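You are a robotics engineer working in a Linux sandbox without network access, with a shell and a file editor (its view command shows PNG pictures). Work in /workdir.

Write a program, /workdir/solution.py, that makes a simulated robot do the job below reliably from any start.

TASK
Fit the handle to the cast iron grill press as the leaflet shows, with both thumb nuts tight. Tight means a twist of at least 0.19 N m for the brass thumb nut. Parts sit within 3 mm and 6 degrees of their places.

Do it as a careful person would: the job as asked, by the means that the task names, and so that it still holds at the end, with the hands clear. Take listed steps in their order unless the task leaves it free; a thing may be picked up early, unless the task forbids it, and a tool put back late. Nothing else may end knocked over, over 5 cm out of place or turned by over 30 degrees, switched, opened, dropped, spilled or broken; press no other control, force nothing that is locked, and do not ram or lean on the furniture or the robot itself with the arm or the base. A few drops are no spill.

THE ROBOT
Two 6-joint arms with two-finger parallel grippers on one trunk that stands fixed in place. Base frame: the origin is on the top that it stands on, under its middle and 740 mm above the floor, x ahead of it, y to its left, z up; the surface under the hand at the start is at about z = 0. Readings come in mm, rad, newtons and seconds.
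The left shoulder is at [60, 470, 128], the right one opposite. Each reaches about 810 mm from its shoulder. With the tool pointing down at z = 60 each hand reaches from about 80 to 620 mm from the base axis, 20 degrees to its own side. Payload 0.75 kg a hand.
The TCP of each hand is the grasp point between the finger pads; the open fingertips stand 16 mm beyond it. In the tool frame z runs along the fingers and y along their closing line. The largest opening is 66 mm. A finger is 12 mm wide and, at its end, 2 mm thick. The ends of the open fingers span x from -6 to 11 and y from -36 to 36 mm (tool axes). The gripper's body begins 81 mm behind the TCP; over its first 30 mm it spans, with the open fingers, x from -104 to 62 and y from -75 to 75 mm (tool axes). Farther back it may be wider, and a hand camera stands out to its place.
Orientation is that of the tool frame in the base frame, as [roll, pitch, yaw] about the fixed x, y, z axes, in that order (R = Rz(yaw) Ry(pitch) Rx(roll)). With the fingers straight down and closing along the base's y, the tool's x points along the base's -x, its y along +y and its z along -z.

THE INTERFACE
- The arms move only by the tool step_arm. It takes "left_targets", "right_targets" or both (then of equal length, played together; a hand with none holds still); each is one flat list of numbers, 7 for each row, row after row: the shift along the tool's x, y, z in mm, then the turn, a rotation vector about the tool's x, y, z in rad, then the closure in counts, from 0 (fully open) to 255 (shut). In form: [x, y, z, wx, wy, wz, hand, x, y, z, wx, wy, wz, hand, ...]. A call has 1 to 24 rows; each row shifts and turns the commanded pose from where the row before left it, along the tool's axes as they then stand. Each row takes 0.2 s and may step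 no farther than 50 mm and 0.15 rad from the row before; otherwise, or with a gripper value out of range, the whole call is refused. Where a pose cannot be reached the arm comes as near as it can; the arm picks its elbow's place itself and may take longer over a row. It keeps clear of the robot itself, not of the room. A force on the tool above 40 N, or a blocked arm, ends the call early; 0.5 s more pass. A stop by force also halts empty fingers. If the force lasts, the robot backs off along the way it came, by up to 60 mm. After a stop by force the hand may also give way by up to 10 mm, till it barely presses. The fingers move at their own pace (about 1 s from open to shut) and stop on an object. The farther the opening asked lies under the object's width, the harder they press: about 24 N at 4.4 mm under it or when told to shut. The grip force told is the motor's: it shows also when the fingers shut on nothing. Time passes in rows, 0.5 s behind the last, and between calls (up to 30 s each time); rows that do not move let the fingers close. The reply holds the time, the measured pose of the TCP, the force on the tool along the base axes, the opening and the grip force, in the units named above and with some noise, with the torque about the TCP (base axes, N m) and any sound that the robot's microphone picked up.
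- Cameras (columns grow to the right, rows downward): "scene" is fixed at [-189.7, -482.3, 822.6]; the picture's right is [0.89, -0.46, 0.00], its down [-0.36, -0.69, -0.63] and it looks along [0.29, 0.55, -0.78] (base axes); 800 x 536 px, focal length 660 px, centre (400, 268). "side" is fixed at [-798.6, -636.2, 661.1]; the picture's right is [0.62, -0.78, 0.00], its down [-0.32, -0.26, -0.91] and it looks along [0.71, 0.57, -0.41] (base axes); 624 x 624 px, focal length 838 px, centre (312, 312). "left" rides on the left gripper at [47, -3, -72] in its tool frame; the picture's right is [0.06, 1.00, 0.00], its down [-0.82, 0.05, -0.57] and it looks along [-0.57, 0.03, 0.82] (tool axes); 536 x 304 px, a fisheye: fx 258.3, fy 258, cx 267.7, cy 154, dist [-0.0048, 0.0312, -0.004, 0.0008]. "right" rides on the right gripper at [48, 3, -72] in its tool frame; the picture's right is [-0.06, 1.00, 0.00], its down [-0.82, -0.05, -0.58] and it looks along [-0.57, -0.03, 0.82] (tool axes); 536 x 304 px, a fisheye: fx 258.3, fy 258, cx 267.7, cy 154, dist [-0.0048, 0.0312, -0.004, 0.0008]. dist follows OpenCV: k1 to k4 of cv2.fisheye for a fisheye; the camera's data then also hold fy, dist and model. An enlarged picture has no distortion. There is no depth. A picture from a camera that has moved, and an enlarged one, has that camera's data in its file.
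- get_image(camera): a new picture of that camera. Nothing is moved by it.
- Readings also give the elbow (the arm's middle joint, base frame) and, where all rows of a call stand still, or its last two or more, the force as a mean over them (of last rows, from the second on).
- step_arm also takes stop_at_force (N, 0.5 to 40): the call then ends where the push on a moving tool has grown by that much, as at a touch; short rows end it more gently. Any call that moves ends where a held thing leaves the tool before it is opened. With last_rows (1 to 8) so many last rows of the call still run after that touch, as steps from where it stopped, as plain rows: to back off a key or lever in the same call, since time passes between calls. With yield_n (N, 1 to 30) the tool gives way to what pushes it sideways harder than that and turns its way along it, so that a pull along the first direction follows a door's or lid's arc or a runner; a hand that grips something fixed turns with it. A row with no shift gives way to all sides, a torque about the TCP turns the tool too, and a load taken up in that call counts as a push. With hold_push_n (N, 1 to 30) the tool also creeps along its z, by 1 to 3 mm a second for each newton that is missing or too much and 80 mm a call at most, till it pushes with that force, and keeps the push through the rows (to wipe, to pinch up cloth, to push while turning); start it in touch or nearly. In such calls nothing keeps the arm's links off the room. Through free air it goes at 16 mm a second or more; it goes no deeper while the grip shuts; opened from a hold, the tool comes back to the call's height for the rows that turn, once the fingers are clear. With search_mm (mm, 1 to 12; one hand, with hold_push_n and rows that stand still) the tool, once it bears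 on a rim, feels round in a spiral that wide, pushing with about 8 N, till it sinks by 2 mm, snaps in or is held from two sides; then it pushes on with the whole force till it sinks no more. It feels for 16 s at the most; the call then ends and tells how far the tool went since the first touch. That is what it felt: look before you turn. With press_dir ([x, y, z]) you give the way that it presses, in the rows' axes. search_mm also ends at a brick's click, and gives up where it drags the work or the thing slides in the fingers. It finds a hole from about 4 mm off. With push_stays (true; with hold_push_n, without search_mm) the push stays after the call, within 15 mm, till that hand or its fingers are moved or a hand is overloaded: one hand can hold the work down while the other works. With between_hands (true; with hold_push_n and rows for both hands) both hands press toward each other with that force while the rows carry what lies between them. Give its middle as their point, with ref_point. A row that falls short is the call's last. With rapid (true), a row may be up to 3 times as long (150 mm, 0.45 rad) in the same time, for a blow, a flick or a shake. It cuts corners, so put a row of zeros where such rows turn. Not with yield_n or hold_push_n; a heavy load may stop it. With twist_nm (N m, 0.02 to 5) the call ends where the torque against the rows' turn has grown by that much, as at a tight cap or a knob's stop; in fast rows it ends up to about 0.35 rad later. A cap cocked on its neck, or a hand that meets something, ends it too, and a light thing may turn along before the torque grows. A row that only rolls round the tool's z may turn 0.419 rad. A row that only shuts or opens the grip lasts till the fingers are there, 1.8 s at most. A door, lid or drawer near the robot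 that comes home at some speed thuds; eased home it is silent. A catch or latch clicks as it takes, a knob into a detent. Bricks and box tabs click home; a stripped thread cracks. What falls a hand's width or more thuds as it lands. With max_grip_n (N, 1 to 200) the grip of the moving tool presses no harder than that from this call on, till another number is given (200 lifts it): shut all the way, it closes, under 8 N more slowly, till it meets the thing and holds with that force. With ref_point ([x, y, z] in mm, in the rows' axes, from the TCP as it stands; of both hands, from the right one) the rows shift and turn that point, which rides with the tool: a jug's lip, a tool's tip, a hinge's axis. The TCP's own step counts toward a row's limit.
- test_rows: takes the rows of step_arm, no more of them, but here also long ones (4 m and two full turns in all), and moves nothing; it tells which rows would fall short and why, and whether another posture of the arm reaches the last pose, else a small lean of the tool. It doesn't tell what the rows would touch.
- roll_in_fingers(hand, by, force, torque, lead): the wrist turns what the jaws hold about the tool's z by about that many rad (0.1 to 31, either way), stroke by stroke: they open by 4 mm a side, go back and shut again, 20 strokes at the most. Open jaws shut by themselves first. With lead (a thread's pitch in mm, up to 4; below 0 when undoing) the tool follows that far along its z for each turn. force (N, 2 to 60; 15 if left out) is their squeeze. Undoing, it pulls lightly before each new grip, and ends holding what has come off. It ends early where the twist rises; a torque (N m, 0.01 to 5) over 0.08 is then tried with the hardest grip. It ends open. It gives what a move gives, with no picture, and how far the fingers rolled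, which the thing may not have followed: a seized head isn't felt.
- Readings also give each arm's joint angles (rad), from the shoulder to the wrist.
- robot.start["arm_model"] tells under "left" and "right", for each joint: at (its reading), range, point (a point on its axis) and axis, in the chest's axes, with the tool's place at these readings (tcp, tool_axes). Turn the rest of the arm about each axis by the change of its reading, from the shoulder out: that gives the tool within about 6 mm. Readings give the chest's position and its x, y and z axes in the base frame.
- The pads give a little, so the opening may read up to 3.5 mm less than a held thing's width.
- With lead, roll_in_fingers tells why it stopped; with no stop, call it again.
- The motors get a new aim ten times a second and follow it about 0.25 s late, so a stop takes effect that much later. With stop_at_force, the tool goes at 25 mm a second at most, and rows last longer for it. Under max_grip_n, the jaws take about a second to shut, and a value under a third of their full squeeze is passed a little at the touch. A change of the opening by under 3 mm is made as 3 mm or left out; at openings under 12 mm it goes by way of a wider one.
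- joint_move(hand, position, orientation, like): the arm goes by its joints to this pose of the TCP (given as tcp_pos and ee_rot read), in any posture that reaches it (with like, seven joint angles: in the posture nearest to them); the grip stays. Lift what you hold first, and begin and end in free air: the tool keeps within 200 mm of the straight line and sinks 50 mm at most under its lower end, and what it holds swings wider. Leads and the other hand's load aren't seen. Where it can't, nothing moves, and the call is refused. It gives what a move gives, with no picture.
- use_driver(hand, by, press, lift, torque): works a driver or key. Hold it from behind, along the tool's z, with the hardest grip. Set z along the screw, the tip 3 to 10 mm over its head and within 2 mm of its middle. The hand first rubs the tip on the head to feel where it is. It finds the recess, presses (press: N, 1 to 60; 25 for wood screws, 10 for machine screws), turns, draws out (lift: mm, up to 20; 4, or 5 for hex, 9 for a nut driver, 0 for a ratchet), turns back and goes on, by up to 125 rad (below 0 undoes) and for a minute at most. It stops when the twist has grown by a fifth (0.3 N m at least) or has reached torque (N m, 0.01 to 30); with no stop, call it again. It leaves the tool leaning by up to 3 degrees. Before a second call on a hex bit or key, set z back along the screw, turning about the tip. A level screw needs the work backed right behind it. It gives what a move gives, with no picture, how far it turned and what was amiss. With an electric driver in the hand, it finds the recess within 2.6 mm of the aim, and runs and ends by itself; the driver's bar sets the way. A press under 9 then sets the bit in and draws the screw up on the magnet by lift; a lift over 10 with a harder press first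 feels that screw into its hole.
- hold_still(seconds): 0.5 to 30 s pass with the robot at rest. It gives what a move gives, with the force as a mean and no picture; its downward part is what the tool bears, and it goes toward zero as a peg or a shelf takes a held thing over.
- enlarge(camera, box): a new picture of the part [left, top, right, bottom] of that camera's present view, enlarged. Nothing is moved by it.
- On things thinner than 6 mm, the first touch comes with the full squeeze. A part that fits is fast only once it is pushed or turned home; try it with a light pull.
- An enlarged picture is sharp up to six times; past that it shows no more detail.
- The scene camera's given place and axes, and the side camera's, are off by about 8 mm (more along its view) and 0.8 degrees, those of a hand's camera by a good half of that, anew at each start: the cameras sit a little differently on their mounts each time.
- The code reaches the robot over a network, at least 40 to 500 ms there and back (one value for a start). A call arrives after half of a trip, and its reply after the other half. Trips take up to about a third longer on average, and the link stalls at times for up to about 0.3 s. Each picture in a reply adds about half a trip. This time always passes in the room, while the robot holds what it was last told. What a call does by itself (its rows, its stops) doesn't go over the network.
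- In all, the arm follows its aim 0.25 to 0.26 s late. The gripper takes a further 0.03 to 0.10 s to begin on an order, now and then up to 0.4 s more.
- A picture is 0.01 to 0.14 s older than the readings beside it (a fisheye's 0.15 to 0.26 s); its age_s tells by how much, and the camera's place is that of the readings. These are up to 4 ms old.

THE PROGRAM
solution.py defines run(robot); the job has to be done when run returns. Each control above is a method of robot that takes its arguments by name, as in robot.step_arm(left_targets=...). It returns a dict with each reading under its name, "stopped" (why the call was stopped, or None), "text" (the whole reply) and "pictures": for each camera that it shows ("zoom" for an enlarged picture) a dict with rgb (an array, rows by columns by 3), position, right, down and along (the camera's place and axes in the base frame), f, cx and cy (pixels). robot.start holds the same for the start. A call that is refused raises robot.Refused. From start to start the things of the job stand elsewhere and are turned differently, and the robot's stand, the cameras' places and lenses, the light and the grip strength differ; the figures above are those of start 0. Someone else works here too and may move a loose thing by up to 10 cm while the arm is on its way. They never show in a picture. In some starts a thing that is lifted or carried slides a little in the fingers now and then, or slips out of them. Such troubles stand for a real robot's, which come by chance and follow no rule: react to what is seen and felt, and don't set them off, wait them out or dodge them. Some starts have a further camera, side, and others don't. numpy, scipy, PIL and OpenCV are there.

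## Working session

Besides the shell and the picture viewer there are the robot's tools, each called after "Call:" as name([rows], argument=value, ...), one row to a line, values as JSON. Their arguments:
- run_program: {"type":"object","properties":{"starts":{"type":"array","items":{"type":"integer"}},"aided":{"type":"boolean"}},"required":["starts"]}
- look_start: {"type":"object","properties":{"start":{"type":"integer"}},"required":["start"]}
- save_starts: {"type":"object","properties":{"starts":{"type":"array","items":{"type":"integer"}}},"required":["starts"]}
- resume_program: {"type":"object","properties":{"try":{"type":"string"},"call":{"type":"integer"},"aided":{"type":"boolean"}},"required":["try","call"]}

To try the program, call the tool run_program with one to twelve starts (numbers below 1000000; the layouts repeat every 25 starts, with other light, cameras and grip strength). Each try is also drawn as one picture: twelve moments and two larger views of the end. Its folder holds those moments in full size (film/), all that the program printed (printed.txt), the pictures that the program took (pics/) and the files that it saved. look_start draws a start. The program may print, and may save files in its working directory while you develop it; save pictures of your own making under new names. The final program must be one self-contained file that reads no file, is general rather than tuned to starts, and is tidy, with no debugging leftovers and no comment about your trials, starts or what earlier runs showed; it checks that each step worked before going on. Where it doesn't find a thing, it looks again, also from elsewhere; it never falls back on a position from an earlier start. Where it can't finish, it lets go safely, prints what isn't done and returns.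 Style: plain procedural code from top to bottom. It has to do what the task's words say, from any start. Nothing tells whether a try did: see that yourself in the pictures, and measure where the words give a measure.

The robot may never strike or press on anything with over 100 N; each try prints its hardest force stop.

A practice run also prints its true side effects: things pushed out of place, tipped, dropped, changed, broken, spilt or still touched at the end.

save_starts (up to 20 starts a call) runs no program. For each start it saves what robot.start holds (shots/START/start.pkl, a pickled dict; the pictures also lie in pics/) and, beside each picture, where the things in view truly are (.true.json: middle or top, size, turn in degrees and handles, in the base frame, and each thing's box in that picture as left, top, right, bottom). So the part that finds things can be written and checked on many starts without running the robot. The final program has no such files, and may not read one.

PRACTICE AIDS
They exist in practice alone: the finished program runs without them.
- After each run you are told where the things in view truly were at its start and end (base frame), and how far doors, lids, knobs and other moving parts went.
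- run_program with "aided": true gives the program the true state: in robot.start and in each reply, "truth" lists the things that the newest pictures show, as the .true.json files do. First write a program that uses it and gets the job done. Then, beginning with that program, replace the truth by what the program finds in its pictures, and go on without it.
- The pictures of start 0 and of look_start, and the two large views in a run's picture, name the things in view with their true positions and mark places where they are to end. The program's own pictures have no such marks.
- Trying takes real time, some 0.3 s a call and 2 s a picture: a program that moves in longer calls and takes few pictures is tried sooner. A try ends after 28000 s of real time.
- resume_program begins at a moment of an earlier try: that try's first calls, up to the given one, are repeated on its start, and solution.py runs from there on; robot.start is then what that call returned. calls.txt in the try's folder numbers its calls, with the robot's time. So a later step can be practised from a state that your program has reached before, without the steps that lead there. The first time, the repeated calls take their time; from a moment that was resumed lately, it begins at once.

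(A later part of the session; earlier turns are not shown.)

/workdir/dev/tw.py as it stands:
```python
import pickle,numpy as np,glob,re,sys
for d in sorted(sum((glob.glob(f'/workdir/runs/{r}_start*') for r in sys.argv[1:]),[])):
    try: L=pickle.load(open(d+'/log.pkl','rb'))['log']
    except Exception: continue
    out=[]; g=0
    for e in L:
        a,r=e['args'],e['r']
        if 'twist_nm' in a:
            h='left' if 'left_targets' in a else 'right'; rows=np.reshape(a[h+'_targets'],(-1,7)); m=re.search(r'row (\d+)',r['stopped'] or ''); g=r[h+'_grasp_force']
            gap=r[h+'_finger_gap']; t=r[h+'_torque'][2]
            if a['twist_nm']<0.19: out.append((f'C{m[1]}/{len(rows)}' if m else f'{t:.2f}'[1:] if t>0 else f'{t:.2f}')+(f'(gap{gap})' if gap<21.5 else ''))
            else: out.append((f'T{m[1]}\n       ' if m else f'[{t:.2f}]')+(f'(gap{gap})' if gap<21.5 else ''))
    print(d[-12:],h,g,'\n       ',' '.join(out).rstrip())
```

```bash
cd /workdir; cp -r src src_v7 2>/dev/null; ls; ls src dev; grep -E "MISHAP|push|stage|<" runs/030_start*/notes.txt | cut -c1-220 | head -80
```

```text
__pycache__
dev
old
pics
runs
shots
show_truth.py
solution.py
src
src_v1
src_v2
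src_v3
src_v4
src_v5
src_v6
src_v7
start0
dev:
a1.py
a2.py
a3.py
a4.py
a5.py
a6.py
a7.py
b1.py
b2.py
b3.py
b4.py
b5.py
b6.py
b7.py
b8.py
c1.py
c2.py
c3.py
c4.py
c5.py
c6.py
c7.py
c8.py
c9.py
calib1.pkl
ck.py
clean.py
d1.py
d2.py
d3.py
drops.pkl
drops.py
e1.py
e10.py
e11.py
e12.py
e13.py
e14.py
e15.py
e16.py
e17.py
e2.py
e3.py
e4.py
e5.py
e6.py
e7.py
e8.py
e9.py
ed.py
f1.py
feas.py
feas2.py
feas3.py
feas4.py
g1.py
g2.py
g3.py
g4.py
g5.py
g6.py
g7.py
g8.py
kin.py
lay.py
lib0.py
log.py
mk.sh
mock.py
mocks.sh
mont.py
off.py
plot.py
scr.py
t1.py
texts.py
truths.py
tw.py
v0.py

src:
00_head.py
10_geometry.py
20_arm.py
30_pictures.py
40_table.py
50_parts.py
60_plate.py
70_job.py
runs/030_start730/notes.txt:[168 316s]    <step_arm> ['stopped in row 9 (left hand): the held thing left the tool; the commanded pose is now the measured one'] stopped in row 9 (left hand): the held thing left the tool; 
runs/030_start730/notes.txt:[168 316s] MISHAP the standoff slipped out of the fingers
runs/030_start733/notes.txt:[190 353s]    <step_arm> ['stopped in row 6 (left hand): the held thing left the tool; the commanded pose is now the measured one'] stopped in row 6 (left hand): the held thing left the tool; 
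runs/030_start733/notes.txt:[190 353s] MISHAP the standoff slipped out of the fingers
runs/030_start733/notes.txt:[255 480s]    <step_arm> ['stopped in row 9 (left hand): the held thing left the tool; the commanded pose is now the measured one'] stopped in row 9 (left hand): the held thing left the tool; 
runs/030_start733/notes.txt:[255 480s] MISHAP the handle slipped out of the fingers
runs/030_start735/notes.txt:[406 726s] MISHAP a nut has rolled out of the fingers
runs/030_start741/notes.txt:[113 225s]    <step_arm> ['stopped in row 7 (left hand): the held thing left the tool; the commanded pose is now the measured one'] stopped in row 7 (left hand): the held thing left the tool; 
runs/030_start741/notes.txt:[113 225s] MISHAP the standoff slipped out of the fingers
runs/030_start746/notes.txt:[178 341s]    <step_arm> ['stopped in row 8 (left hand): the held thing left the tool; the commanded pose is now the measured one'] stopped in row 8 (left hand): the held thing left the tool; 
runs/030_start746/notes.txt:[178 341s] MISHAP the standoff slipped out of the fingers
runs/030_start746/notes.txt:[290 520s] MISHAP the handle did not go down over the stud
```

```bash
cd /workdir; python3 dev/tw.py 030; cat dev/clean.py; cat dev/mk.sh
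```

```text
030_start725 left 25.2 
        .14 .06 .07 .10 .04 .09 C22/24 T10
        .08 .08 .12 .10 .09 .09 C24/24 [0.31] [0.29] [0.31] [0.36] T3
030_start727 right 27.9 
        .15 .09 .08 .11 .13 .12 C19/24 [0.24] [0.22] [0.21](gap21.2) T3
        .15 .04 .12 .07 .09 .09 C21/24 T7
030_start728 right 26.3 
        .09 .12 .06 .07 .05 .06 C24/24 [0.33] [0.33] T11
        .08 .05 .09 .07 .08 .10 C20/24 T3
030_start730 right 33.4 
        .07 .09 .08 .08 .07 .12 C20/24 T9
        .11 .04 .05 .08 .09 .13 C20/24 [0.25](gap21.1) T3
030_start733 right 23.6 
        .09 .07 .13 .10 .06 .09 C22/24 [0.29] [0.33] T11
        .09 .04 .11 .08 .11 .09 C19/24 T8
030_start735 right 30.2 
        .05 .08 .11 .06 .12 .10 C20/24 T3
        .06 .05 .10 .09 .09 .08 C22/24 [0.10](gap19.1) C3/24 [0.27] [0.27] [0.19] [0.26] T9
030_start738 left 32.1 
        .11 .11 .09 .11 .13 .07 C24/24 T11
        .10 .12 .10 .09 .08 .10 C20/24 T8
030_start741 left 29.1 
        .14 .05 .12 .08 .06 .09 C20/24 T4
        .07 .10 .08 .10 .08 .11 C20/24 [0.32] [0.33] [0.28] [0.25] [0.21] T3
030_start744 right 24.2 
        .08 .09 .09 .07 .07 .08 C23/24 [0.17] [0.14] T5
        .09 .07 .13 .13 .09 .11 .19(gap21.4) C3/24(gap21.4) T5
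030_start746 right 33.0 
        .08 .06 .05 .05 .10 .07 C19/24 [0.10] T3
        .06 .10 .11 .06 .12 .08 C20/24 T4
030_start747 left 29.7 
        .06 .03 .08 .08 .08 .05 C20/24 [0.33] [0.27] [0.30] [0.23] T3
        .08 .03 .05 .06 .10 .09 C18/24 T9
030_start748 right 33.0 
        .09 .06 .11 .09 .08 .08 C23/24 T3
        .09 .09 .09 .12 .10 .07 C18/24 T4
"""build solution.py from src without the development notes"""
import glob,re,ast,sys
s=''.join(open(f).read() for f in sorted(glob.glob('/workdir/src/[0-9]*.py')))
out=[l for l in s.split('\n') if not re.search(r'\bnote\(',l)]
s='\n'.join(out).rstrip('\n')+'\n'
s=re.sub(r'\n+(# -{20,})',r'\n\n\n\1',s); s=re.sub(r'\n{4,}','\n\n\n',s)
ast.parse(s); open(sys.argv[1] if sys.argv[1:] else '/workdir/solution.py','w').write(s); print(len(s.split('\n')),'lines')
#!/bin/bash
# usage: [CK=checkpoint.pkl] mk.sh experiment.py  -> solution.py with logging
cd /workdir; cat src/[0-9]*.py dev/log.py "$@" > solution.py
if [ -n "$CK" ]; then python3 -c "
import pickle,base64,zlib,sys
d=pickle.load(open('$CK','rb'))
for v in d['lens'].values(): v.whole=None; v.log=v.log*0
print('CK=',repr(base64.b64encode(zlib.compress(pickle.dumps(d)))))" >> solution.py; fi
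python3 -m py_compile solution.py && date
```

```bash
cd /workdir; python3 dev/clean.py; sed -n 1,420p solution.py
```

```text
1886 lines
"""Fit the handle to the cast iron grill press: standoffs, handle, thumb nuts.

Each hand first calibrates itself and its camera by looking at the plate. Parts are found by
their edges, measured again just before they are gripped and once more in the fingers, and
every step is checked by sight or by feel.

Lengths are in mm, angles in rad, places in the base frame. A pose is a 4 x 4 matrix. A part's
own frame has its origin in the middle of its underside and z along its holes.
"""
from collections import namedtuple
from functools import cache
from itertools import islice, product
from types import SimpleNamespace

import cv2
import numpy as np
from scipy import ndimage
from scipy.spatial.transform import Rotation

HANDS = ("left", "right")
SIDE = {"left": 1, "right": -1}
UP = np.array([0.0, 0.0, 1.0])
DEG = np.pi / 180

# Shapes: half length and width, corner radius, height, where the side wall ends below, holes along x,
# and by how much the holes, or else the whole, stand out in a picture.
Shape = namedtuple("Shape", "name half corner top skirt holes contrast")
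PLATE = Shape("plate", (95, 51.9), 13.9, 9, 2, (), 0.8)
STANDOFF = Shape("standoff", (8, 8), 8, 36, 0.5, (0,), 0.3)
HANDLE = Shape("handle", (72, 15), 0.5, 22, 0.5, (-48, 48), 0.3)
NUT = Shape("nut", (11.8, 11.8), 11.8, 15, 5.5, (0,), 0.3)
HUB = Shape("hub", (7.5, 7.5), 7.5, 5.5, 0.5, (0,), 0)  # of a nut
STUD = Shape("stud", (3, 3), 3, 86.4, 16, (), 0)
TRAYS = {"left": Shape("tray", (95, 85), 0, 14, 0, (), 0.45), "right": Shape("tray", (75, 85), 0, 14, 0, (), 0.45)}
PARTS = {"left": (HANDLE, STANDOFF), "right": (NUT,)}
# How a part may come to rest: tilts, each with the turns about the vertical at which it is looked for (degrees).
RESTS = {STANDOFF: {0: [0], 36: range(0, 360, 20), 66: range(0, 360, 12), 90: range(0, 180, 12)},
         NUT: {0: [0], 48: range(0, 360, 24), 90: range(0, 360, 15), 180: [0]},
         HANDLE: {0: range(0, 180, 4), 25: range(0, 360, 4), 90: range(0, 180, 4)}}
# The tilts at which a part may be set aside, the most useful first. The handle falls flat from its second.
SET_DOWN = {STANDOFF: (0, 90), NUT: (0, 90, 180), HANDLE: (0, 42)}
BEVEL, HOLE = 0.6, 3.9
STUD_TOP = 86.4
STANDOFF_SEAT, HANDLE_SEAT, NUT_SEAT = 16.0, 52.0, 74.0
NUT_REST = 80.0  # a nut slides down this far before its thread takes
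TIGHT = 0.19  # N m
PLATE_GYRATION = 75.0  # how far from its middle the plate seems to rub on the table
PLATE_FACE, TRAY_FLOOR, TRAY_WALL = 12.0, 4.0, 4.0
LEAFLET_SLOPE, LEAFLET_WIDTH, LEAFLET_DEPTH = 60 * DEG, 420, 215

# The arms.
JOINTS = [0, 1, 3, 4, 5, 6]
WAIST_LIMIT = 1.335  # the robot refuses to swing an arm farther inward
# Command less reading of each joint after it has moved down, and up: friction and weight.
# It changes as the upper arm reaches out and as the tool leans.
JOINT_LAG = np.array([[-0.30, -1.08, -1.08, -0.12, -0.18, -0.37], [0.30, -0.02, -0.02, 0.12, 0.14, 0.37]]) * DEG
LAG_BY_REACH = np.array([[0, -1.24, 0, 0, 0, 0], [0, -0.64, 0, 0, 0, 0]]) * DEG
LAG_BY_LEAN = np.array([0, -0.37, 0, -0.6, -0.3, 0]) * DEG
JOINT_JITTER = np.array([0.08, 0.12, 0.13, 0.08, 0.12, 0.15]) * DEG
# A gripper's rail, camera and bracket: from and to which x, half the width, and the z of the front.
BODY_BOXES = [(-24, 24, 75, -75), (-40, 62, 20, -71), (-106, 24, 28, -91)]
BODY = np.array([point for low, high, half, front in BODY_BOXES for point in product(
    np.linspace(low, high, (high - low) // 20 + 2), np.linspace(-half, half, half // 10 + 1), (front, front - 32))])
OPEN, FINGER_END = 66.0, np.array([3.5, 0, 16])
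MOST_SLANT = 53  # degrees by which the tool may slant near the table
TURNING_LEANS = (38, 45, 52)  # gripped so, a part can be given a quarter turn
TRAVEL_HEIGHT, PARK_HEIGHT, OVER_LEAFLET = 145.0, 250.0, 310.0
NUT_PADS, NUT_GAP = np.array([0, 0, 11.5]), 33.0  # where in the tool a nut is turned, and the gap between strokes
STROKE = 5.6

S = SimpleNamespace()  # all that is known about the robot and the table


class Mishap(Exception):
    """Something went wrong that another attempt may set right."""


class Unfinished(Exception):
    """A step of the job could not be done."""


# ---------------------------------------------------------------- geometry

def turn(vector):
    return cv2.Rodrigues(np.asarray(vector, float))[0]


def turn_vector(matrix):
    return Rotation.from_matrix(matrix).as_rotvec()


def pose(position=(0, 0, 0), rotation=np.eye(3)):
    result = np.eye(4)
    result[:3, :3], result[:3, 3] = rotation, position
    return result


def inverse(T):
    return pose(-T[:3, :3].T @ T[:3, 3], T[:3, :3].T)


def apply(T, points):
    return np.asarray(points, float) @ T[:3, :3].T + T[:3, 3]


def shifted(T, by):
    return pose(T[:3, 3] + by, T[:3, :3])


def difference(T, other):
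    """How far two poses are apart in place and turn together, in mm."""
    return np.linalg.norm((T - other) * [30, 30, 30, 1])


def unit(vectors):
    return vectors / (np.linalg.norm(vectors, axis=-1, keepdims=True) + 1e-12)


def from_axes(position, axes):
    u, _, vt = np.linalg.svd(np.array(axes, float).T)
    return pose(position, u @ vt)


def flat_pose(x, y, yaw, z=0.0):
    return pose((x, y, z), turn(UP * yaw))


def pointing(yaw, lean=0.0):
    """The tool pointing down; a lean takes the wrist away from the camera's side."""
    return turn(UP * yaw) @ turn([0, lean, 0]) @ np.diag([-1.0, 1.0, -1.0])


def yaw_of(T):
    return np.arctan2(T[1, 0], T[0, 0])


def yaw_and_lean(tool):
    yaw = np.arctan2(-tool[0, 1], tool[1, 1])
    return yaw, np.arctan2(-tool[:3, 2] @ turn(UP * yaw)[:, 0], -tool[2, 2])


def is_round(shape):
    return shape.corner == shape.half[0]


def outline(half, corner, spacing):
    """Points round a rectangle with rounded corners, at z = 0, and their outward normals."""
    points, normals = [], []
    for k in range(4):
        R = turn(UP * k * np.pi / 2)
        a, b = half[k % 2] - corner, half[1 - k % 2] - corner
        count = int(2 * b / spacing)
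        for s in (np.arange(count) + 0.5) / max(count, 1):
            points.append(R @ [a + corner, b * (2 * s - 1), 0])
            normals.append(R[:, 0])
        count = round(corner * np.pi / 2 / spacing)
        for s in (np.arange(count) + 0.5) / max(count, 1):
            normal = turn(UP * s * np.pi / 2)[:, 0]
            points.append(R @ ([a, b, 0] + corner * normal))
            normals.append(R @ normal)
    return np.array(points), np.array(normals)


def shell(shape, T):
    """Points along the upper and lower edges of a shape at a pose."""
    pieces = [NUT, HUB] if shape is NUT else [shape]
    return apply(T, np.vstack([outline(piece.half, piece.corner, 3)[0] + UP * z
                               for piece in pieces for z in (piece.skirt, piece.top - BEVEL)]))


def lying(shape, tilt, yaw):
    """The pose of a part that rests over the origin, tilted by so many degrees; the handle about its length."""
    T = flat_pose(0, 0, yaw) @ pose(rotation=turn([tilt * DEG, 0, 0])) @ pose(-UP * shape.top / 2)
    return shifted(T, -UP * (shell(shape, T)[:, 2].min() - BEVEL * abs(T[2, 2])))


def rim(points, normals, z):
    """An outline at a height as edges: pairs of a point and the next one along it."""
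    points = points + UP * np.reshape(z, (-1, 1))
    return np.stack([points, points + 0.1 * np.cross(UP, normals)], 1)


def line(start, end, count):
    """A straight line as edges."""
    points = np.linspace(start, end, count)
    return np.stack([points, points + 0.1 * unit(points[-1] - points[0])], 1)


# ---------------------------------------------------------------- the arms' model

# A hand's calibration: joint offsets, shift and turn of its camera on the tool,
# shift of its shoulder, and the sag of four joints under their weight.
OFFSET, MOUNT, SHOULDER, SAG = slice(0, 6), slice(6, 12), slice(12, 15), slice(15, 19)
CALIBRATION_SPREAD = np.r_[np.array([2, 1, 1.5, 4, 4, 3]) * DEG, 6, 4, 7, [0.5 * DEG] * 3,
                           [1.5] * 3, np.array([0.4, 0.5, 0.4, 0.4]) * DEG]
SLOT = {"left": slice(0, 19), "right": slice(19, 38)}
PLACE = slice(38, 41)  # the plate's x, y and yaw are estimated along with them


def forward(hand, q):
    """The tool's pose at these joint angles, with each joint's axis and a point on it."""
    arm = S.arm[hand]
    R, t, axes, points = np.eye(3), S.chest, [], []
    for axis, point, angle in zip(arm.axes, arm.points, q - arm.rest):
        axes.append(R @ axis)
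        points.append(R @ point + t)
        step = turn(axis * angle)
        t, R = t + R @ (point - step @ point), R @ step
    return pose(t, R) @ arm.tool, np.array(axes), np.array(points)


def jacobian(hand, q, point):
    _, axes, points = forward(hand, q)
    return np.vstack([np.cross(axes, point - points).T, axes.T])


def true_pose(hand, q, state=None):
    """Where the tool really is when the joints read q."""
    c = (S.state if state is None else state)[SLOT[hand]]
    T, axes, points = forward(hand, q)
    arms = np.array([(points[4] - points[1]) / 500, (points[4] - points[2]) / 300, T[:3, 2], T[:3, 2]])
    sag = np.r_[0, c[SAG] * (axes[1:5] * np.cross(UP, arms)).sum(1), 0]
    return shifted(forward(hand, q + c[OFFSET] + sag)[0], c[SHOULDER])


def solve_joints(hand, target, q, true=True):
    """Joint readings that bring the tool to the target, starting from q; and what is left over."""
    weight = np.array([1, 1, 1, 300, 300, 300])
    for _ in range(30):
        T = true_pose(hand, q) if true else forward(hand, q)[0]
        error = weight * np.r_[target[:3, 3] - T[:3, 3], turn_vector(target[:3, :3] @ T[:3, :3].T)]
        if np.abs(error).max() < 0.01:
            break
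        J = weight[:, None] * jacobian(hand, q, T[:3, 3])
        step = np.linalg.solve(J.T @ J + 30 * np.eye(6), J.T @ error)
        q = q + step * min(1, 0.4 / np.abs(step).max())
    return q, np.abs(error).max()


def read_pose(hand):
    rotation = Rotation.from_euler("xyz", S.reply[hand + "_ee_rot"]).as_matrix()
    return pose(S.reply[hand + "_tcp_pos"], rotation)


def take_readings(reply):
    S.reply = reply
    for hand in HANDS:
        rough = np.array(reply[hand + "_joint angles"])[JOINTS]
        S.joints[hand] = solve_joints(hand, read_pose(hand), rough, true=False)[0]


def tool_now(hand):
    return true_pose(hand, S.joints[hand])


def joints_for(hand, target):
    """Joint readings for a true pose, in the elbow-up posture."""
    wrist = target[:3, 3] - 200 * target[:3, 2] - S.arm[hand].points[0]
    bearing = np.arctan2(wrist[1], wrist[0])
    q = np.array([bearing * S.arm[hand].axes[0][2], 0.1, 1.4, 0, 1.6, 0])
    T, axes, _ = forward(hand, q)
    q[5] = np.arctan2(np.cross(T[:3, 1], target[:3, 1]) @ axes[5], T[:3, 1] @ target[:3, 1])
    q, error = solve_joints(hand, target, q)
    q[5] = (q[5] + np.pi) % (2 * np.pi) - np.pi
    return q, error


def waist_margin(hand, target):
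    """How many mm the wrist could still swing inward at this pose."""
    c = S.state[SLOT[hand]]
    wrist = target[:3, 3] - 200 * target[:3, 2] - S.arm[hand].points[0] - c[SHOULDER]
    waist = np.arctan2(wrist[1], wrist[0]) * S.arm[hand].axes[0][2] - c[OFFSET][0]
    return (WAIST_LIMIT - JOINT_LAG[1, 0] - waist) * np.hypot(*wrist[:2])


def tipped(hand, tool, pivot, axis, most):
    """The least turn of the tool about a level axis through a pivot that lets the arm get there, up to most degrees."""
    helps = waist_margin(hand, shifted(tool, np.cross(axis, UP))) > waist_margin(hand, tool)
    for angle in np.arange(0, most + 0.1, 0.5) * (DEG if helps else -DEG):
        R = turn(axis * angle)
        change = pose(pivot - R @ pivot, R)
        if waist_margin(hand, change @ tool) > 2.5:
            break
    return change


def stretch(hand, target):
    """By how many mm the wrist is farther from the shoulder than where the arm moves finely."""
    return max(0, np.linalg.norm(target[:3, 3] - 200 * target[:3, 2] - S.arm[hand].points[1] - S.chest) - 490)


def reachable(hand, target):
    arm = S.arm[hand]
    wrist, *body = np.hypot(*(apply(target, np.vstack([-200 * UP, BODY])) - arm.points[0])[:, :2].T)
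    if wrist < 130 or min(body) < 95 or waist_margin(hand, target) < 0:
        return False
    q, error = joints_for(hand, target)
    return error < 0.1 and min(q[2], q[4]) > 0.4 and np.minimum(q - arm.limits[:, 0], arm.limits[:, 1] - q).min() > 0.08


# ---------------------------------------------------------------- moving

def call(name, **arguments):
    reply = getattr(S.robot, name)(**arguments)
    if "left_tcp_pos" in reply:
        take_readings(reply)
    return reply


def span(shape, grip):
    """How wide a part is between the fingers, with the tool at this pose in the part's frame."""
    return shape.top if abs(grip[2, 1]) > 0.7 else 2 * shape.half[1]


def holds(hand, shape, grip=np.eye(4)):
    return -3 < finger_gap(hand) - span(shape, grip) < 1


def lose_sight(place):
    """Bear in mind that a part has been dropped or pushed near this place."""
    S.drops, S.checked = [place * [1, 1, 0]], []


def check_grip(hand):
    part = S.held.get(hand)
    if part and ("left the tool" in S.reply["text"] or not holds(hand, part.shape, inverse(part.pose))):
        S.command[hand], S.just_dropped = read_pose(hand), True
        lose_sight(tool_now(hand)[:3, 3])
        raise Mishap(f"the {S.held.pop(hand).shape.name} slipped out of the fingers")


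def lag_at(hand, q):
    """The middle and half the width of the band of commands within which friction holds each joint at q."""
    T, axes, points = forward(hand, q)
    reach, lean = axes[1] @ np.cross(UP, points[2] - points[1]) / 300, axes @ np.cross(UP, T[:3, 2])
    low, high = S.lag[hand] + LAG_BY_REACH * reach + LAG_BY_LEAN * lean
    return (high + low) / 2, (high - low) / 2


def pin(hand):
    """In free air, tell the arm where to stand outright, so that its commanded pose is known."""
    q = S.joints[hand] + lag_at(hand, S.joints[hand])[0]
    q[0] = min(q[0], WAIST_LIMIT - 0.005)
    T = forward(hand, q)[0]
    try:
        call("joint_move", hand=hand, position=T[:3, 3].tolist(), like=np.insert(q, 2, 0).tolist(),
             orientation=Rotation.from_matrix(T[:3, :3]).as_euler("xyz").tolist())
        S.command[hand] = T
    except S.robot.Refused:
        return
    check_grip(hand)


def play(hand, rows, end, **options):
    """Play rows that lead to this commanded pose. False if the arm stopped or fell short."""
    S.command[hand] = end
    for first in range(0, len(rows), 7 * 24):
        reply = call("step_arm", **{hand + "_targets": np.round(rows[first:first + 7 * 24], 7).tolist()}, **options)
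        check_grip(hand)
        if reply["stopped"] or "out of reach" in reply["text"]:
            S.command[hand] = read_pose(hand)
            return False
    return True


def wrist_angle(hand):
    return -SIDE[hand] * S.joints[hand][5]


def roll(hand, by, pace=0.41, **options):
    """Turn the wrist alone, clockwise as seen from above, pace rad a row."""
    count = int(abs(by) / pace) + 1
    rows = [0, 0, 0, 0, 0, by / count, S.grip[hand]] * count
    return play(hand, rows, S.command[hand] @ flat_pose(0, 0, by), **options)


def send(hand, commands, **options):
    """Play commanded joint angles, a row or more for each."""
    rows, last = [], S.command[hand]
    for q in commands:
        T = forward(hand, np.r_[min(q[0], WAIST_LIMIT), q[1:]])[0]
        way, spin = T[:3, 3] - last[:3, 3], turn_vector(last[:3, :3].T @ T[:3, :3])
        count = int(max(np.linalg.norm(way) / 48, np.linalg.norm(spin) / 0.145)) + 1
        for k in range(count):
            R = last[:3, :3] @ turn(spin * k / count)
            rows += [*(R.T @ way / count), *(spin / count), S.grip[hand]]
        last = T
    return play(hand, rows, last, **options)


def drive(hand, path, learn=False, **options):
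    """Take the joints through a path of readings, leading each by its friction, and ease off at the end.

    In free air the lag that is left teaches how much lead the joints need.
    """
    q, side, commands = S.joints[hand], np.zeros(6), []
    for after in path:
        side = np.clip(side + (after - q) / (0.05 * DEG), -1, 1)
        middle, band = lag_at(hand, after)
        commands.append(after + middle + side * band)
        q = after
    if not send(hand, commands + [commands[-1], q + middle], **options):
        return False
    if learn and commands[-1][0] < WAIST_LIMIT:
        short = np.clip(q - S.joints[hand], -0.5 * DEG, 0.5 * DEG) * ((np.abs(side) == 1) | (band > 0.45 * DEG))
        S.lag[hand] += short * (0.2 + 0.2 * np.array([side < 0, side > 0]))
        S.lag[hand] = np.clip(S.lag[hand], JOINT_LAG - 0.8 * DEG, JOINT_LAG + 0.8 * DEG)
    return True


def move(hand, *targets, pace=30.0, **options):
    """Take the tool along straight lines through true poses, pace mm a row."""
    q = S.joints[hand]
    start, path = true_pose(hand, q), []
    for target in targets:
        first, last = q, joints_for(hand, target)[0]
        count = int(max(np.linalg.norm(target[:3, 3] - start[:3, 3]) / pace,
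                        np.abs(last - first).max() / min(0.13, pace / 150))) + 1
        for s in np.arange(1, count + 1) / count:
            blend = first + s * (last - first)
```

```bash
cd /workdir; sed -n 420,860p solution.py
```

```text
            blend = first + s * (last - first)
            between = pose(start[:3, 3] + s * (target[:3, 3] - start[:3, 3]), true_pose(hand, blend)[:3, :3])
            q, error = solve_joints(hand, between, blend)
            q = blend if error > 0.1 else q
            path.append(q)
        start = target
    return drive(hand, path, **options)


def rise(hand, height):
    move(hand, shifted(tool_now(hand), UP * height), pace=10)


def retreat(hand):
    """Back out of a tight place, if the tool is in one."""
    target, S.retreat = S.retreat, None
    if target is not None:
        move(hand, target, pace=10)


def climb(hand):
    retreat(hand)
    if tool_now(hand)[2, 3] < TRAVEL_HEIGHT - 10:
        rise(hand, TRAVEL_HEIGHT - tool_now(hand)[2, 3])


def park(hand, height=PARK_HEIGHT):
    climb(hand)
    pin(hand)
    move(hand, pose([240, SIDE[hand] * 420, height], pointing(0)))
    S.working = None


def withdraw(hand):
    """Park a hand that may stand behind the leaflet's end: over the leaflet's top, unless the arm can't rise."""
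    above = shifted(tool_now(hand), UP * (OVER_LEAFLET - tool_now(hand)[2, 3]))
    if reachable(hand, above):
        pin(hand)
        move(hand, above)
        park(hand, OVER_LEAFLET)
    park(hand)


def travel(hand, target, *onward):
    """Up, across (round the leaflet's end if need be), down to the target and onward, once the other hand is away."""
    if S.working not in (hand, None):
        park(S.working)
    S.working = hand
    climb(hand)
    pin(hand)
    over = [shifted(target, UP * (TRAVEL_HEIGHT - target[2, 3]))] if target[2, 3] < TRAVEL_HEIGHT - 5 else []
    foot, half = leaflet_foot()
    ends = [(T, apply(inverse(foot), T[:3, 3])) for T in (tool_now(hand), (over + [target])[0])]
    corners = [shifted(T, -at[0] * foot[:3, 0]) for T, at in ends if at[0] > 20 and abs(at[1]) > half]
    return move(hand, *corners * (len(corners) == 1), *over, target, *onward)


def set_fingers(hand, gap):
    S.grip[hand] = int(round(255 * (1 - min(gap, OPEN) / OPEN)))
    call("step_arm", **{hand + "_targets": [0, 0, 0, 0, 0, 0, S.grip[hand]]})


def finger_gap(hand):
    return S.reply[hand + "_finger_gap"]


def pose_error(hand, target, point):
    """How far a point of the tool is from where the target pose puts it, and the turn that is missing."""
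    T = tool_now(hand)
    return np.r_[apply(target, point) - apply(T, point), turn_vector(target[:3, :3] @ T[:3, :3].T)]


def nudge(hand, target, point, tolerance, **options):
    """One small step toward the target, by as few joints as will do: each that moves adds jitter."""
    q = S.joints[hand]
    error = pose_error(hand, target, point) / tolerance
    J = jacobian(hand, q, apply(true_pose(hand, q), point)) / tolerance[:, None]
    best = np.inf, np.zeros(6)
    for used in map(np.array, list(product((False, True), repeat=6))[1:]):
        step = np.zeros(6)
        step[used] = np.linalg.lstsq(J[:, used], error, rcond=None)[0]
        cost = ((error - J @ step) ** 2).sum() + ((J * JOINT_JITTER)[:, used] ** 2).sum()
        if cost < best[0] and (step[0] <= 0 or q[0] + step[0] < WAIST_LIMIT - JOINT_LAG[1, 0]):
            best = cost, step
    count = int(abs(error[2] * tolerance[2]) / 3) + 1
    return drive(hand, [q + best[1] * (k + 1) / count for k in range(count)], **options)


def tolerances(sideways, height, tilt, twist):
    return np.array([sideways, sideways, height, tilt * DEG, tilt * DEG, twist * DEG])


def settle(hand, target, point, tolerance, tries=10):
    """In free air, nudge till a point of the tool is where the target pose puts it. Tells the worst miss."""
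    for attempt in range(tries + 1):
        error = pose_error(hand, target, point) / tolerance
        miss = max(np.hypot(*error[:2]), abs(error[2]), np.hypot(*error[3:5]), abs(error[5]))
        if miss < 1 + 0.1 * attempt or attempt == tries or not nudge(hand, target, point, tolerance, learn=True):
            return miss


# ---------------------------------------------------------------- pictures

# One finger as its camera sees it, in the tool's frame, y from the pad outward.
FINGER_TIP = np.array([[12.3, 11.4, -4], [9.0, 0, 16.3], [-1.4, 0, 16.3], [-9.5, 2.05, -4]])
FINGER_SHADOW = np.array([[11, -1, 17.5], [-2, -1.5, 16.5], [-30, 6, -55], [-30, 20, -75], [15, 100, -62],
                          [21, 52, -36], [17, 25, -25], [15, 21, -20]])


def given_pose(picture):
    return from_axes(picture["position"], [picture["right"], picture["down"], picture["along"]])


def camera_on_tool(hand, state):
    error = state[SLOT[hand]][MOUNT]
    return pose(S.mount[hand][:3, 3] + error[:3], turn(error[3:]) @ S.mount[hand][:3, :3])


def camera_pose(view, state=None):
    if view.hand is None:
        return view.given
    state = S.state if state is None else state
    return true_pose(view.hand, view.q, state) @ camera_on_tool(view.hand, state)


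def pixels(view, points):
    """Where points, given in the camera's own frame, show in the picture."""
    off = np.hypot(points[..., 0], points[..., 1])[..., None] + 1e-9
    if view.dist is None:
        size = off / np.maximum(points[..., 2:], 1e-3)
    else:
        angle = np.minimum(np.arctan2(off, points[..., 2:]), 1.6)
        size = angle * np.polyval([*view.dist[::-1], 1], angle ** 2)
    return np.clip(points[..., :2] / off * size * view.focal + view.centre, -9999, 9999)


def project(view, points):
    return pixels(view, apply(inverse(camera_pose(view)), points))


def sample(image, uv):
    """The image's values at a grid of pixels; NaN outside it."""
    return cv2.remap(image, uv.astype(np.float32), None, cv2.INTER_LINEAR, borderValue=[np.nan] * 4)


def on_fingers(points, gap):
    """Points of one finger on both fingers."""
    return [(points + [0, gap / 2, 0]) * [1, side, 1] for side in (1, -1)]


def blank_out(view, corners):
    """Mark as unseen what lies behind a polygon given in the tool's frame."""
    border = np.linspace(corners, np.roll(corners, -1, 0), 8, axis=1).reshape(-1, 3)
    uv = pixels(view, apply(inverse(camera_on_tool(view.hand, S.state)), border))
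    view.log[cv2.fillPoly(np.zeros(view.log.shape[:2], np.uint8), [uv.astype(np.int32)], 1) > 0] = np.nan


def blank_out_part(view, part):
    points, normals = outline(part.shape.half, part.shape.corner, 5)
    low, high = (apply(part.pose, points + 1.5 * normals + UP * z) for z in (-1, part.shape.top + 1))
    for corners in (high, *np.stack([low, high, np.roll(high, 1, 0), np.roll(low, 1, 0)], 1)):
        blank_out(view, corners)


def blank_out_mounted(view):
    """Mark as unseen the parts that are on the plate already, and what lies behind them."""
    for shape, stud, z in S.mounted:
        blank_out_part(view, SimpleNamespace(shape=shape, pose=inverse(true_pose(view.hand, view.q)) @ seat(stud, z)))


def shows(view, points):
    return np.isfinite(sample(view.log, project(view, points)[None])).all()


def make_view(picture, hand=None):
    view = SimpleNamespace(hand=hand, given=given_pose(picture), dist=picture.get("dist"),
                           focal=np.array([picture["f"], picture.get("fy", picture["f"])]),
                           centre=np.array([picture["cx"], picture["cy"]]) - 0.5)
    view.whole = np.log(cv2.GaussianBlur(picture["rgb"].astype(np.float32), (0, 0), 0.8) + 15)
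    view.log = view.whole.copy()
    if hand:
        view.q = solve_joints(hand, view.given @ inverse(S.mount[hand]), S.joints[hand], true=False)[0]
        view.gap = finger_gap(hand)
        for finger in on_fingers(FINGER_SHADOW, view.gap):
            blank_out(view, finger)
        if hand in S.held:
            blank_out_part(view, S.held[hand])
    return view


def take(camera, box=None):
    """A picture, or a part of it enlarged. It is older than its readings, so the hand has to have come to rest."""
    if camera not in HANDS:
        return make_view(call("get_image", camera=camera)["pictures"][camera])
    for _ in range(4):
        reply = call("enlarge", camera=camera, box=box) if box else call("get_image", camera=camera)
        view, before = make_view(reply["pictures"]["zoom" if box else camera], camera), tool_now(camera)
        S.joints[camera] = view.q
        creep = np.linalg.norm(apply(tool_now(camera) - before, UP * 80))
        if creep < 0.8:
            break
    return view


def take_close(hand, centre, radius):
    """An enlarged picture round a place, as far as the hand's camera sees it."""
    lens = S.lens[hand]
    seen = apply(inverse(tool_now(hand) @ camera_on_tool(hand, S.state)), centre)
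    rows, columns = lens.log.shape[:2]
    half = int(np.clip(lens.focal[0] * np.arctan2(radius, np.linalg.norm(seen)), 45, rows / 2))
    u, v = np.clip(pixels(lens, seen), half, [columns - half, rows - half]).astype(int).tolist()
    return take(hand, [u - half, v - half, u + half, v + half])


def find_edges(image, uv, normals, reach, least):
    """The offsets along the normals at which the image changes most steeply, and which of them count.

    In a grey image only a rise counts, in a coloured one any change.
    """
    steps = np.arange(-reach - 3, reach + 3.1, 0.5)
    profile = sample(image, uv[:, None] + normals[:, None] * steps[:, None])
    seen = np.isfinite(profile).reshape(len(uv), -1).all(1)
    linear = np.nan_to_num(np.exp(profile))
    slope, rise = linear[:, 6:-2] - linear[:, 2:-6], np.nan_to_num(profile[:, 8:] - profile[:, :-8])
    if image.ndim == 3:
        slope, rise = np.linalg.norm(slope, axis=2), np.linalg.norm(rise, axis=2) / np.sqrt(3)
    steps = steps[4:-4]
    peak = np.zeros(slope.shape, bool)
    peak[:, 1:-1] = (slope[:, 1:-1] >= slope[:, :-2]) & (slope[:, 1:-1] > slope[:, 2:])
    merit = np.minimum(rise, 5 * least) * (peak & (rise > least)) * np.exp(-(steps / reach) ** 2)
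    k, i = np.clip(merit.argmax(1), 1, len(steps) - 2), np.arange(len(uv))
    a, b, c = slope[i, k - 1], slope[i, k], slope[i, k + 1]
    offsets = steps[k] + 0.25 * np.clip((a - c) / (a - 2 * b + c - 1e-9), -1, 1)
    return offsets, seen & (merit[i, k] > 0), seen


def stamp(image, points, values):
    """At each pixel, the sum of the image's values at the points round it, each times its own value."""
    half = int(np.abs(points[:, :2]).max()) + 1
    kernel = np.zeros((2 * half + 1,) * 2, np.float32)
    np.add.at(kernel, tuple(np.round(points[:, :2]).astype(int).T + half), values)
    return cv2.filter2D(image, -1, kernel, borderType=cv2.BORDER_CONSTANT)


def grain(image, blur):
    """At each pixel, how clearly an edge runs along a row or column, and along a diagonal."""
    down, across = (np.nan_to_num(ndimage.gaussian_filter(image, (blur, blur, 0), order, truncate=2.5))
                    for order in ((1, 0, 0), (0, 1, 0)))
    power = (down ** 2 + across ** 2).sum(2) + 3 * (0.015 / blur) ** 2
    return (down ** 2 - across ** 2).sum(2) / power, 2 * (down * across).sum(2) / power


def match(grains, points, normals, weights):
    """At each pixel, how well edges at these rows and columns round it run along the image's own."""
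    angles = 2 * np.arctan2(normals[:, 1], normals[:, 0])
    return stamp(grains[0], points, weights * np.cos(angles)) + stamp(grains[1], points, weights * np.sin(angles))


def slide_edges(image, uv, normals, reach):
    """The offsets along the normals by which the edges, shifted as one, fit best."""
    inside = ((uv > 0) & (uv < image.shape[1::-1])).all(1)
    if not inside.any():
        return np.zeros(len(uv)), inside, inside
    middle = uv[inside].mean(0)
    score = match(grain(np.atleast_3d(image), 1.5), (uv[inside] - middle)[:, ::-1], normals[inside, ::-1], 1)
    shifts = np.dstack(np.indices(score.shape)[::-1]) - middle
    best = (score * np.clip(3 - 3 * np.linalg.norm(shifts, axis=2) / reach, 0, 1) ** 0.3).argmax()
    return normals @ shifts.reshape(-1, 2)[best], inside, inside


def fit_edges(view, image, edges, place, belief, spread, guess, reaches, least, noise=1.0, roam=0):
    """Fit a model's edges to the picture, from a guess of its numbers x that may be roam pixels off.

    place(x) is the model's pose in the camera's frame; belief and spread are the mean and covariance
    of x beforehand. Tells x, its new spread, and the share and count of seen points that lie on an edge.
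    """
    x, sigma = np.array(guess, float), np.sqrt(np.diag(spread))
    prior = np.linalg.inv(spread / np.outer(sigma, sigma))
    for reach in (0, *reaches) if roam else reaches:
        uv, along = pixels(view, apply(place(x), edges)).transpose(1, 0, 2)
        normals = unit(along - uv)[:, ::-1] * [-1, 1]
        if reach:
            offsets, found, seen = find_edges(image, uv, normals, reach, least)
        else:
            offsets, found, seen = slide_edges(image, uv, normals, roam)
        J = np.array([((pixels(view, apply(place(x + 1e-3 * d), edges[:, 0])) - uv) * normals).sum(1) / 1e-3
                      for d in np.diag(sigma)]).T
        step, width = np.zeros(len(x)), max(0.6 * noise, reach / 3) if reach else 3
        for softness in (3, 2, 1, 1, 1) if reach else (1000,):
            weight = found / (1 + ((offsets - J @ step) / (width * softness)) ** 2) ** 2 / max(noise, width) ** 2
            information = J.T @ (J * weight[:, None]) + prior
            step = np.linalg.solve(information, J.T @ (weight * offsets) + prior @ ((belief - x) / sigma))
        x = x + step * sigma
    count = (found & (np.abs(offsets - J @ step) < 1.2 * noise)).sum()
    change = (x - belief) / sigma
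    return SimpleNamespace(x=x, spread=np.linalg.inv(information) * np.outer(sigma, sigma), count=count,
                           share=count / max(seen.sum(), 1), surprise=np.sqrt(change @ prior @ change))


def tone(image, shape):
    """A grey image in which a shape is darker than the table: the trays by their colour."""
    return image[..., 2] - image[..., 0] if shape.name == "tray" else image.mean(2)


def search(view, shape, centre, half):
    """Where a shape stands on the level through the centre: scores from 0 to 1 and poses, best first.

    Its edges have to run along edges of the picture, and its holes, or a solid shape as a whole, to be dark.
    """
    step = np.clip(shape.half[0] / 33, 1, 3)
    axis = np.arange(-half, half, step)
    grid = np.dstack([*np.meshgrid(axis, axis, indexing="ij"), np.full((len(axis),) * 2, shape.top)]) + centre
    image = sample(view.log, project(view, grid))
    grains, grey, seen = grain(image, 1), np.nan_to_num(tone(image, shape)), np.float32(np.isfinite(image[..., 0]))
    points, normals = outline(shape.half, shape.corner, step)
    dark, light, weights = points - 6 * normals, points + 6 * normals, np.full(len(points), 1 / len(points))
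    if shape.holes:
        ring = outline((1, 1), 1, step / HOLE)[0]
        dark, light, holes = (np.vstack([ring * r + [x, 0, 0] for x in shape.holes]) for r in (1.6, 5.6, HOLE - 0.2))
        weights = np.r_[0.6 * weights, np.full(len(holes), 0.4 / len(holes))]
        points, normals = np.vstack([points, holes]), np.vstack([normals] + [ring] * len(shape.holes))
    turns = 1 if is_round(shape) else int(np.pi * max(shape.half) / step / 1.5)
    best, yaws = np.zeros_like(grey), np.zeros_like(grey)
    for yaw in np.arange(turns) * np.pi / turns:
        R = turn(UP * yaw).T / step
        outer, inner = (stamp(grey, p @ R, 1) / (stamp(seen, p @ R, 1) + 0.01) for p in (light, dark))
        score = match(grains, points @ R, normals @ R, weights) * np.clip((outer - inner) / shape.contrast, 0, 1)
        yaws[score > best] = yaw
        best = np.maximum(best, score)
    peaks = np.argwhere((best == ndimage.maximum_filter(best, int(20 / step))) & (best > 0.1))
    found = [(best[i, j], flat_pose(*grid[i, j, :2], yaws[i, j], centre[2])) for i, j in peaks]
    return sorted(found, key=lambda item: -item[0])


def unhidden(edges, camera, shape, z):
    """The edges that a round shape's cross-section at this height doesn't hide from the camera."""
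    points = edges[:, 0]
    share = (z - points[:, 2]) / (camera[2] - points[:, 2])
    crossing = points + share[:, None] * (camera - points)
    return edges[(share <= 0) | (np.hypot(*crossing[:, :2].T) > shape.corner)]


def part_edges(shape, seen):
    """The edges that show of a shape with this pose in the camera's frame; of a solid one, its silhouette."""
    camera, spacing = inverse(seen)[:3, 3], min(4, shape.half[1] / 6)
    points, normals = outline(shape.half, shape.corner, spacing)
    near = ((camera - points) * normals).sum(1) > 0
    if not shape.holes:
        return rim(points, normals, np.where(near, shape.skirt, shape.top))
    ring, edges = outline((1, 1), 1, 0.22)[0], []
    for z, outward in ((shape.top - BEVEL, BEVEL), (shape.skirt, -BEVEL)):
        if unit(camera - UP * z)[2] * np.sign(outward) > 0.1:
            edges += [rim(points - BEVEL * normals, normals, z + outward), rim(points, normals, z)]
            if shape is not NUT or outward > 0:
                edges += [rim(HOLE * ring + [x, 0, 0], ring, z + outward) for x in shape.holes]
        else:
            edges += [rim(points[near], normals[near], z)]
    count = int((shape.top - shape.skirt) * np.hypot(*unit(camera)[:2]) / spacing)
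    if is_round(shape) and count > 1:
        sideways = shape.corner * unit(np.cross(UP, camera))
        edges += [line(foot + UP * (shape.skirt + 1), foot + UP * (shape.top - 1), count)
                  for foot in (sideways, -sideways)]
    if shape is NUT:
        edges = [unhidden(np.vstack(edges), camera, HUB, 1),
                 unhidden(part_edges(HUB, seen), camera, NUT, NUT.skirt + 0.1)]
    return np.vstack(edges)


def in_line(camera, points, blocks):
    """Which of the sight lines from the camera through these points meet a block."""
    met = np.zeros(points.shape[:-1], bool)
    for into, half in blocks:
        start, ends = apply(into, camera), apply(into, points)
        shares = np.stack([(side * (half + 1.5) - start) / (ends - start + 1e-9) for side in (1, -1)])
        met |= np.maximum(shares.min(0).max(-1), 0) < np.minimum(shares.max(0).min(-1), 1.02)
    return met


def search_fallen(view, shape, centre, half, step, known):
    """Where a part lies near a place on the floor, however it has fallen: scores from 0 to 1 and poses, best first.

    The edges of known blocks don't count, and those along the part count only together with those across it.
    """
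    camera, level = camera_pose(view)[:3, 3], centre + UP * shape.half[1]
    reach = half + max(shape.half[0], shape.top / 2) + 8
    axis = np.arange(-reach, reach, step)
    grid = np.dstack([*np.meshgrid(axis, axis, indexing="ij"), np.zeros((len(axis),) * 2)])
    free = ~in_line(camera, grid + level, known)
    grains = [image * free for image in grain(sample(view.log, project(view, grid + level)), 1)]
    inside, found = np.abs(grid).max(2) <= half, []
    for T in (lying(shape, tilt, yaw * DEG) for tilt, yaws in RESTS[shape].items() for yaw in yaws):
        rays = apply(T, part_edges(shape, inverse(pose(camera - centre)) @ T)) + centre - camera
        cast = (camera - level + rays * (level[2] - camera[2]) / rays[..., 2:]) / step
        points, normals = cast[:, 0], unit(np.cross(UP, cast[:, 1] - cast[:, 0]))
        weights = 1 / np.exp(-((points[:, None] - points) ** 2).sum(2) * (step / 2.5) ** 2).sum(1)
        across = np.abs(normals @ T[:3, 0]) > 0.7
        score = np.prod([np.maximum(match(grains, points, normals, group / (group.sum() + 1e-9)), 0) ** 0.5
                         for group in (weights * across, weights * ~across)], axis=0)
        peaks = np.argwhere((score == cv2.dilate(score, np.ones((15, 15)))) & (score > 0.25) & inside)
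        found += [(score[i, j], shifted(T, centre + grid[i, j])) for i, j in peaks]
    return sorted(found, key=lambda item: -item[0])


def fit_part(view, image, shape, seen, spread, roam):
    """Fit a shape that is thought to have this pose in the camera's frame, but may be roam mm aside.

    The spread is along and about its own axes (mm, degrees). The fit's change leads to its true pose.
    """
    top = pose(UP * shape.top)

    def change(x):
        return top @ pose(x[:3], turn(x[3:] * DEG)) @ inverse(top)

    scale = view.focal[0] / np.linalg.norm(apply(seen, UP * shape.top))
    reaches = (4, 3, 2, 2) if shape.holes else (14, 8, 4, 3)
    if spread[3] > 5:
        reaches = np.maximum(reaches, np.round(np.array([2, 1.2, 0.7, 0.5]) * scale))
    fit = fit_edges(view, image if shape.holes else tone(image, shape), part_edges(shape, seen),
                    lambda x: seen @ change(x), np.zeros(6), np.diag(np.square(spread)), np.zeros(6),
                    reaches, 0.04 if shape.holes else 0.15, noise=max(1, 0.12 * scale), roam=roam * scale)
    fit.change, fit.merit = change(fit.x), fit.count * (2.5 - 1.5 / max(fit.share, 0.2))
    return fit


# ---------------------------------------------------------------- what is in the way

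def plate_pose():
    return flat_pose(*S.state[PLACE])


def seat(stud, z, plate=None):
    """The pose at a height on a stud (1 or -1, along the plate's x), or midway between the two (0)."""
    return (plate_pose() if plate is None else plate) @ pose([stud * HANDLE.holes[1], 0, z])


def block(T, half, low, high):
    return inverse(T @ pose(UP * (low + high) / 2)), np.r_[half, (high - low) / 2]


def leaflet_foot():
    """The middle of the leaflet's foot and half its width. Till it is found, it counts as right behind the plate."""
```

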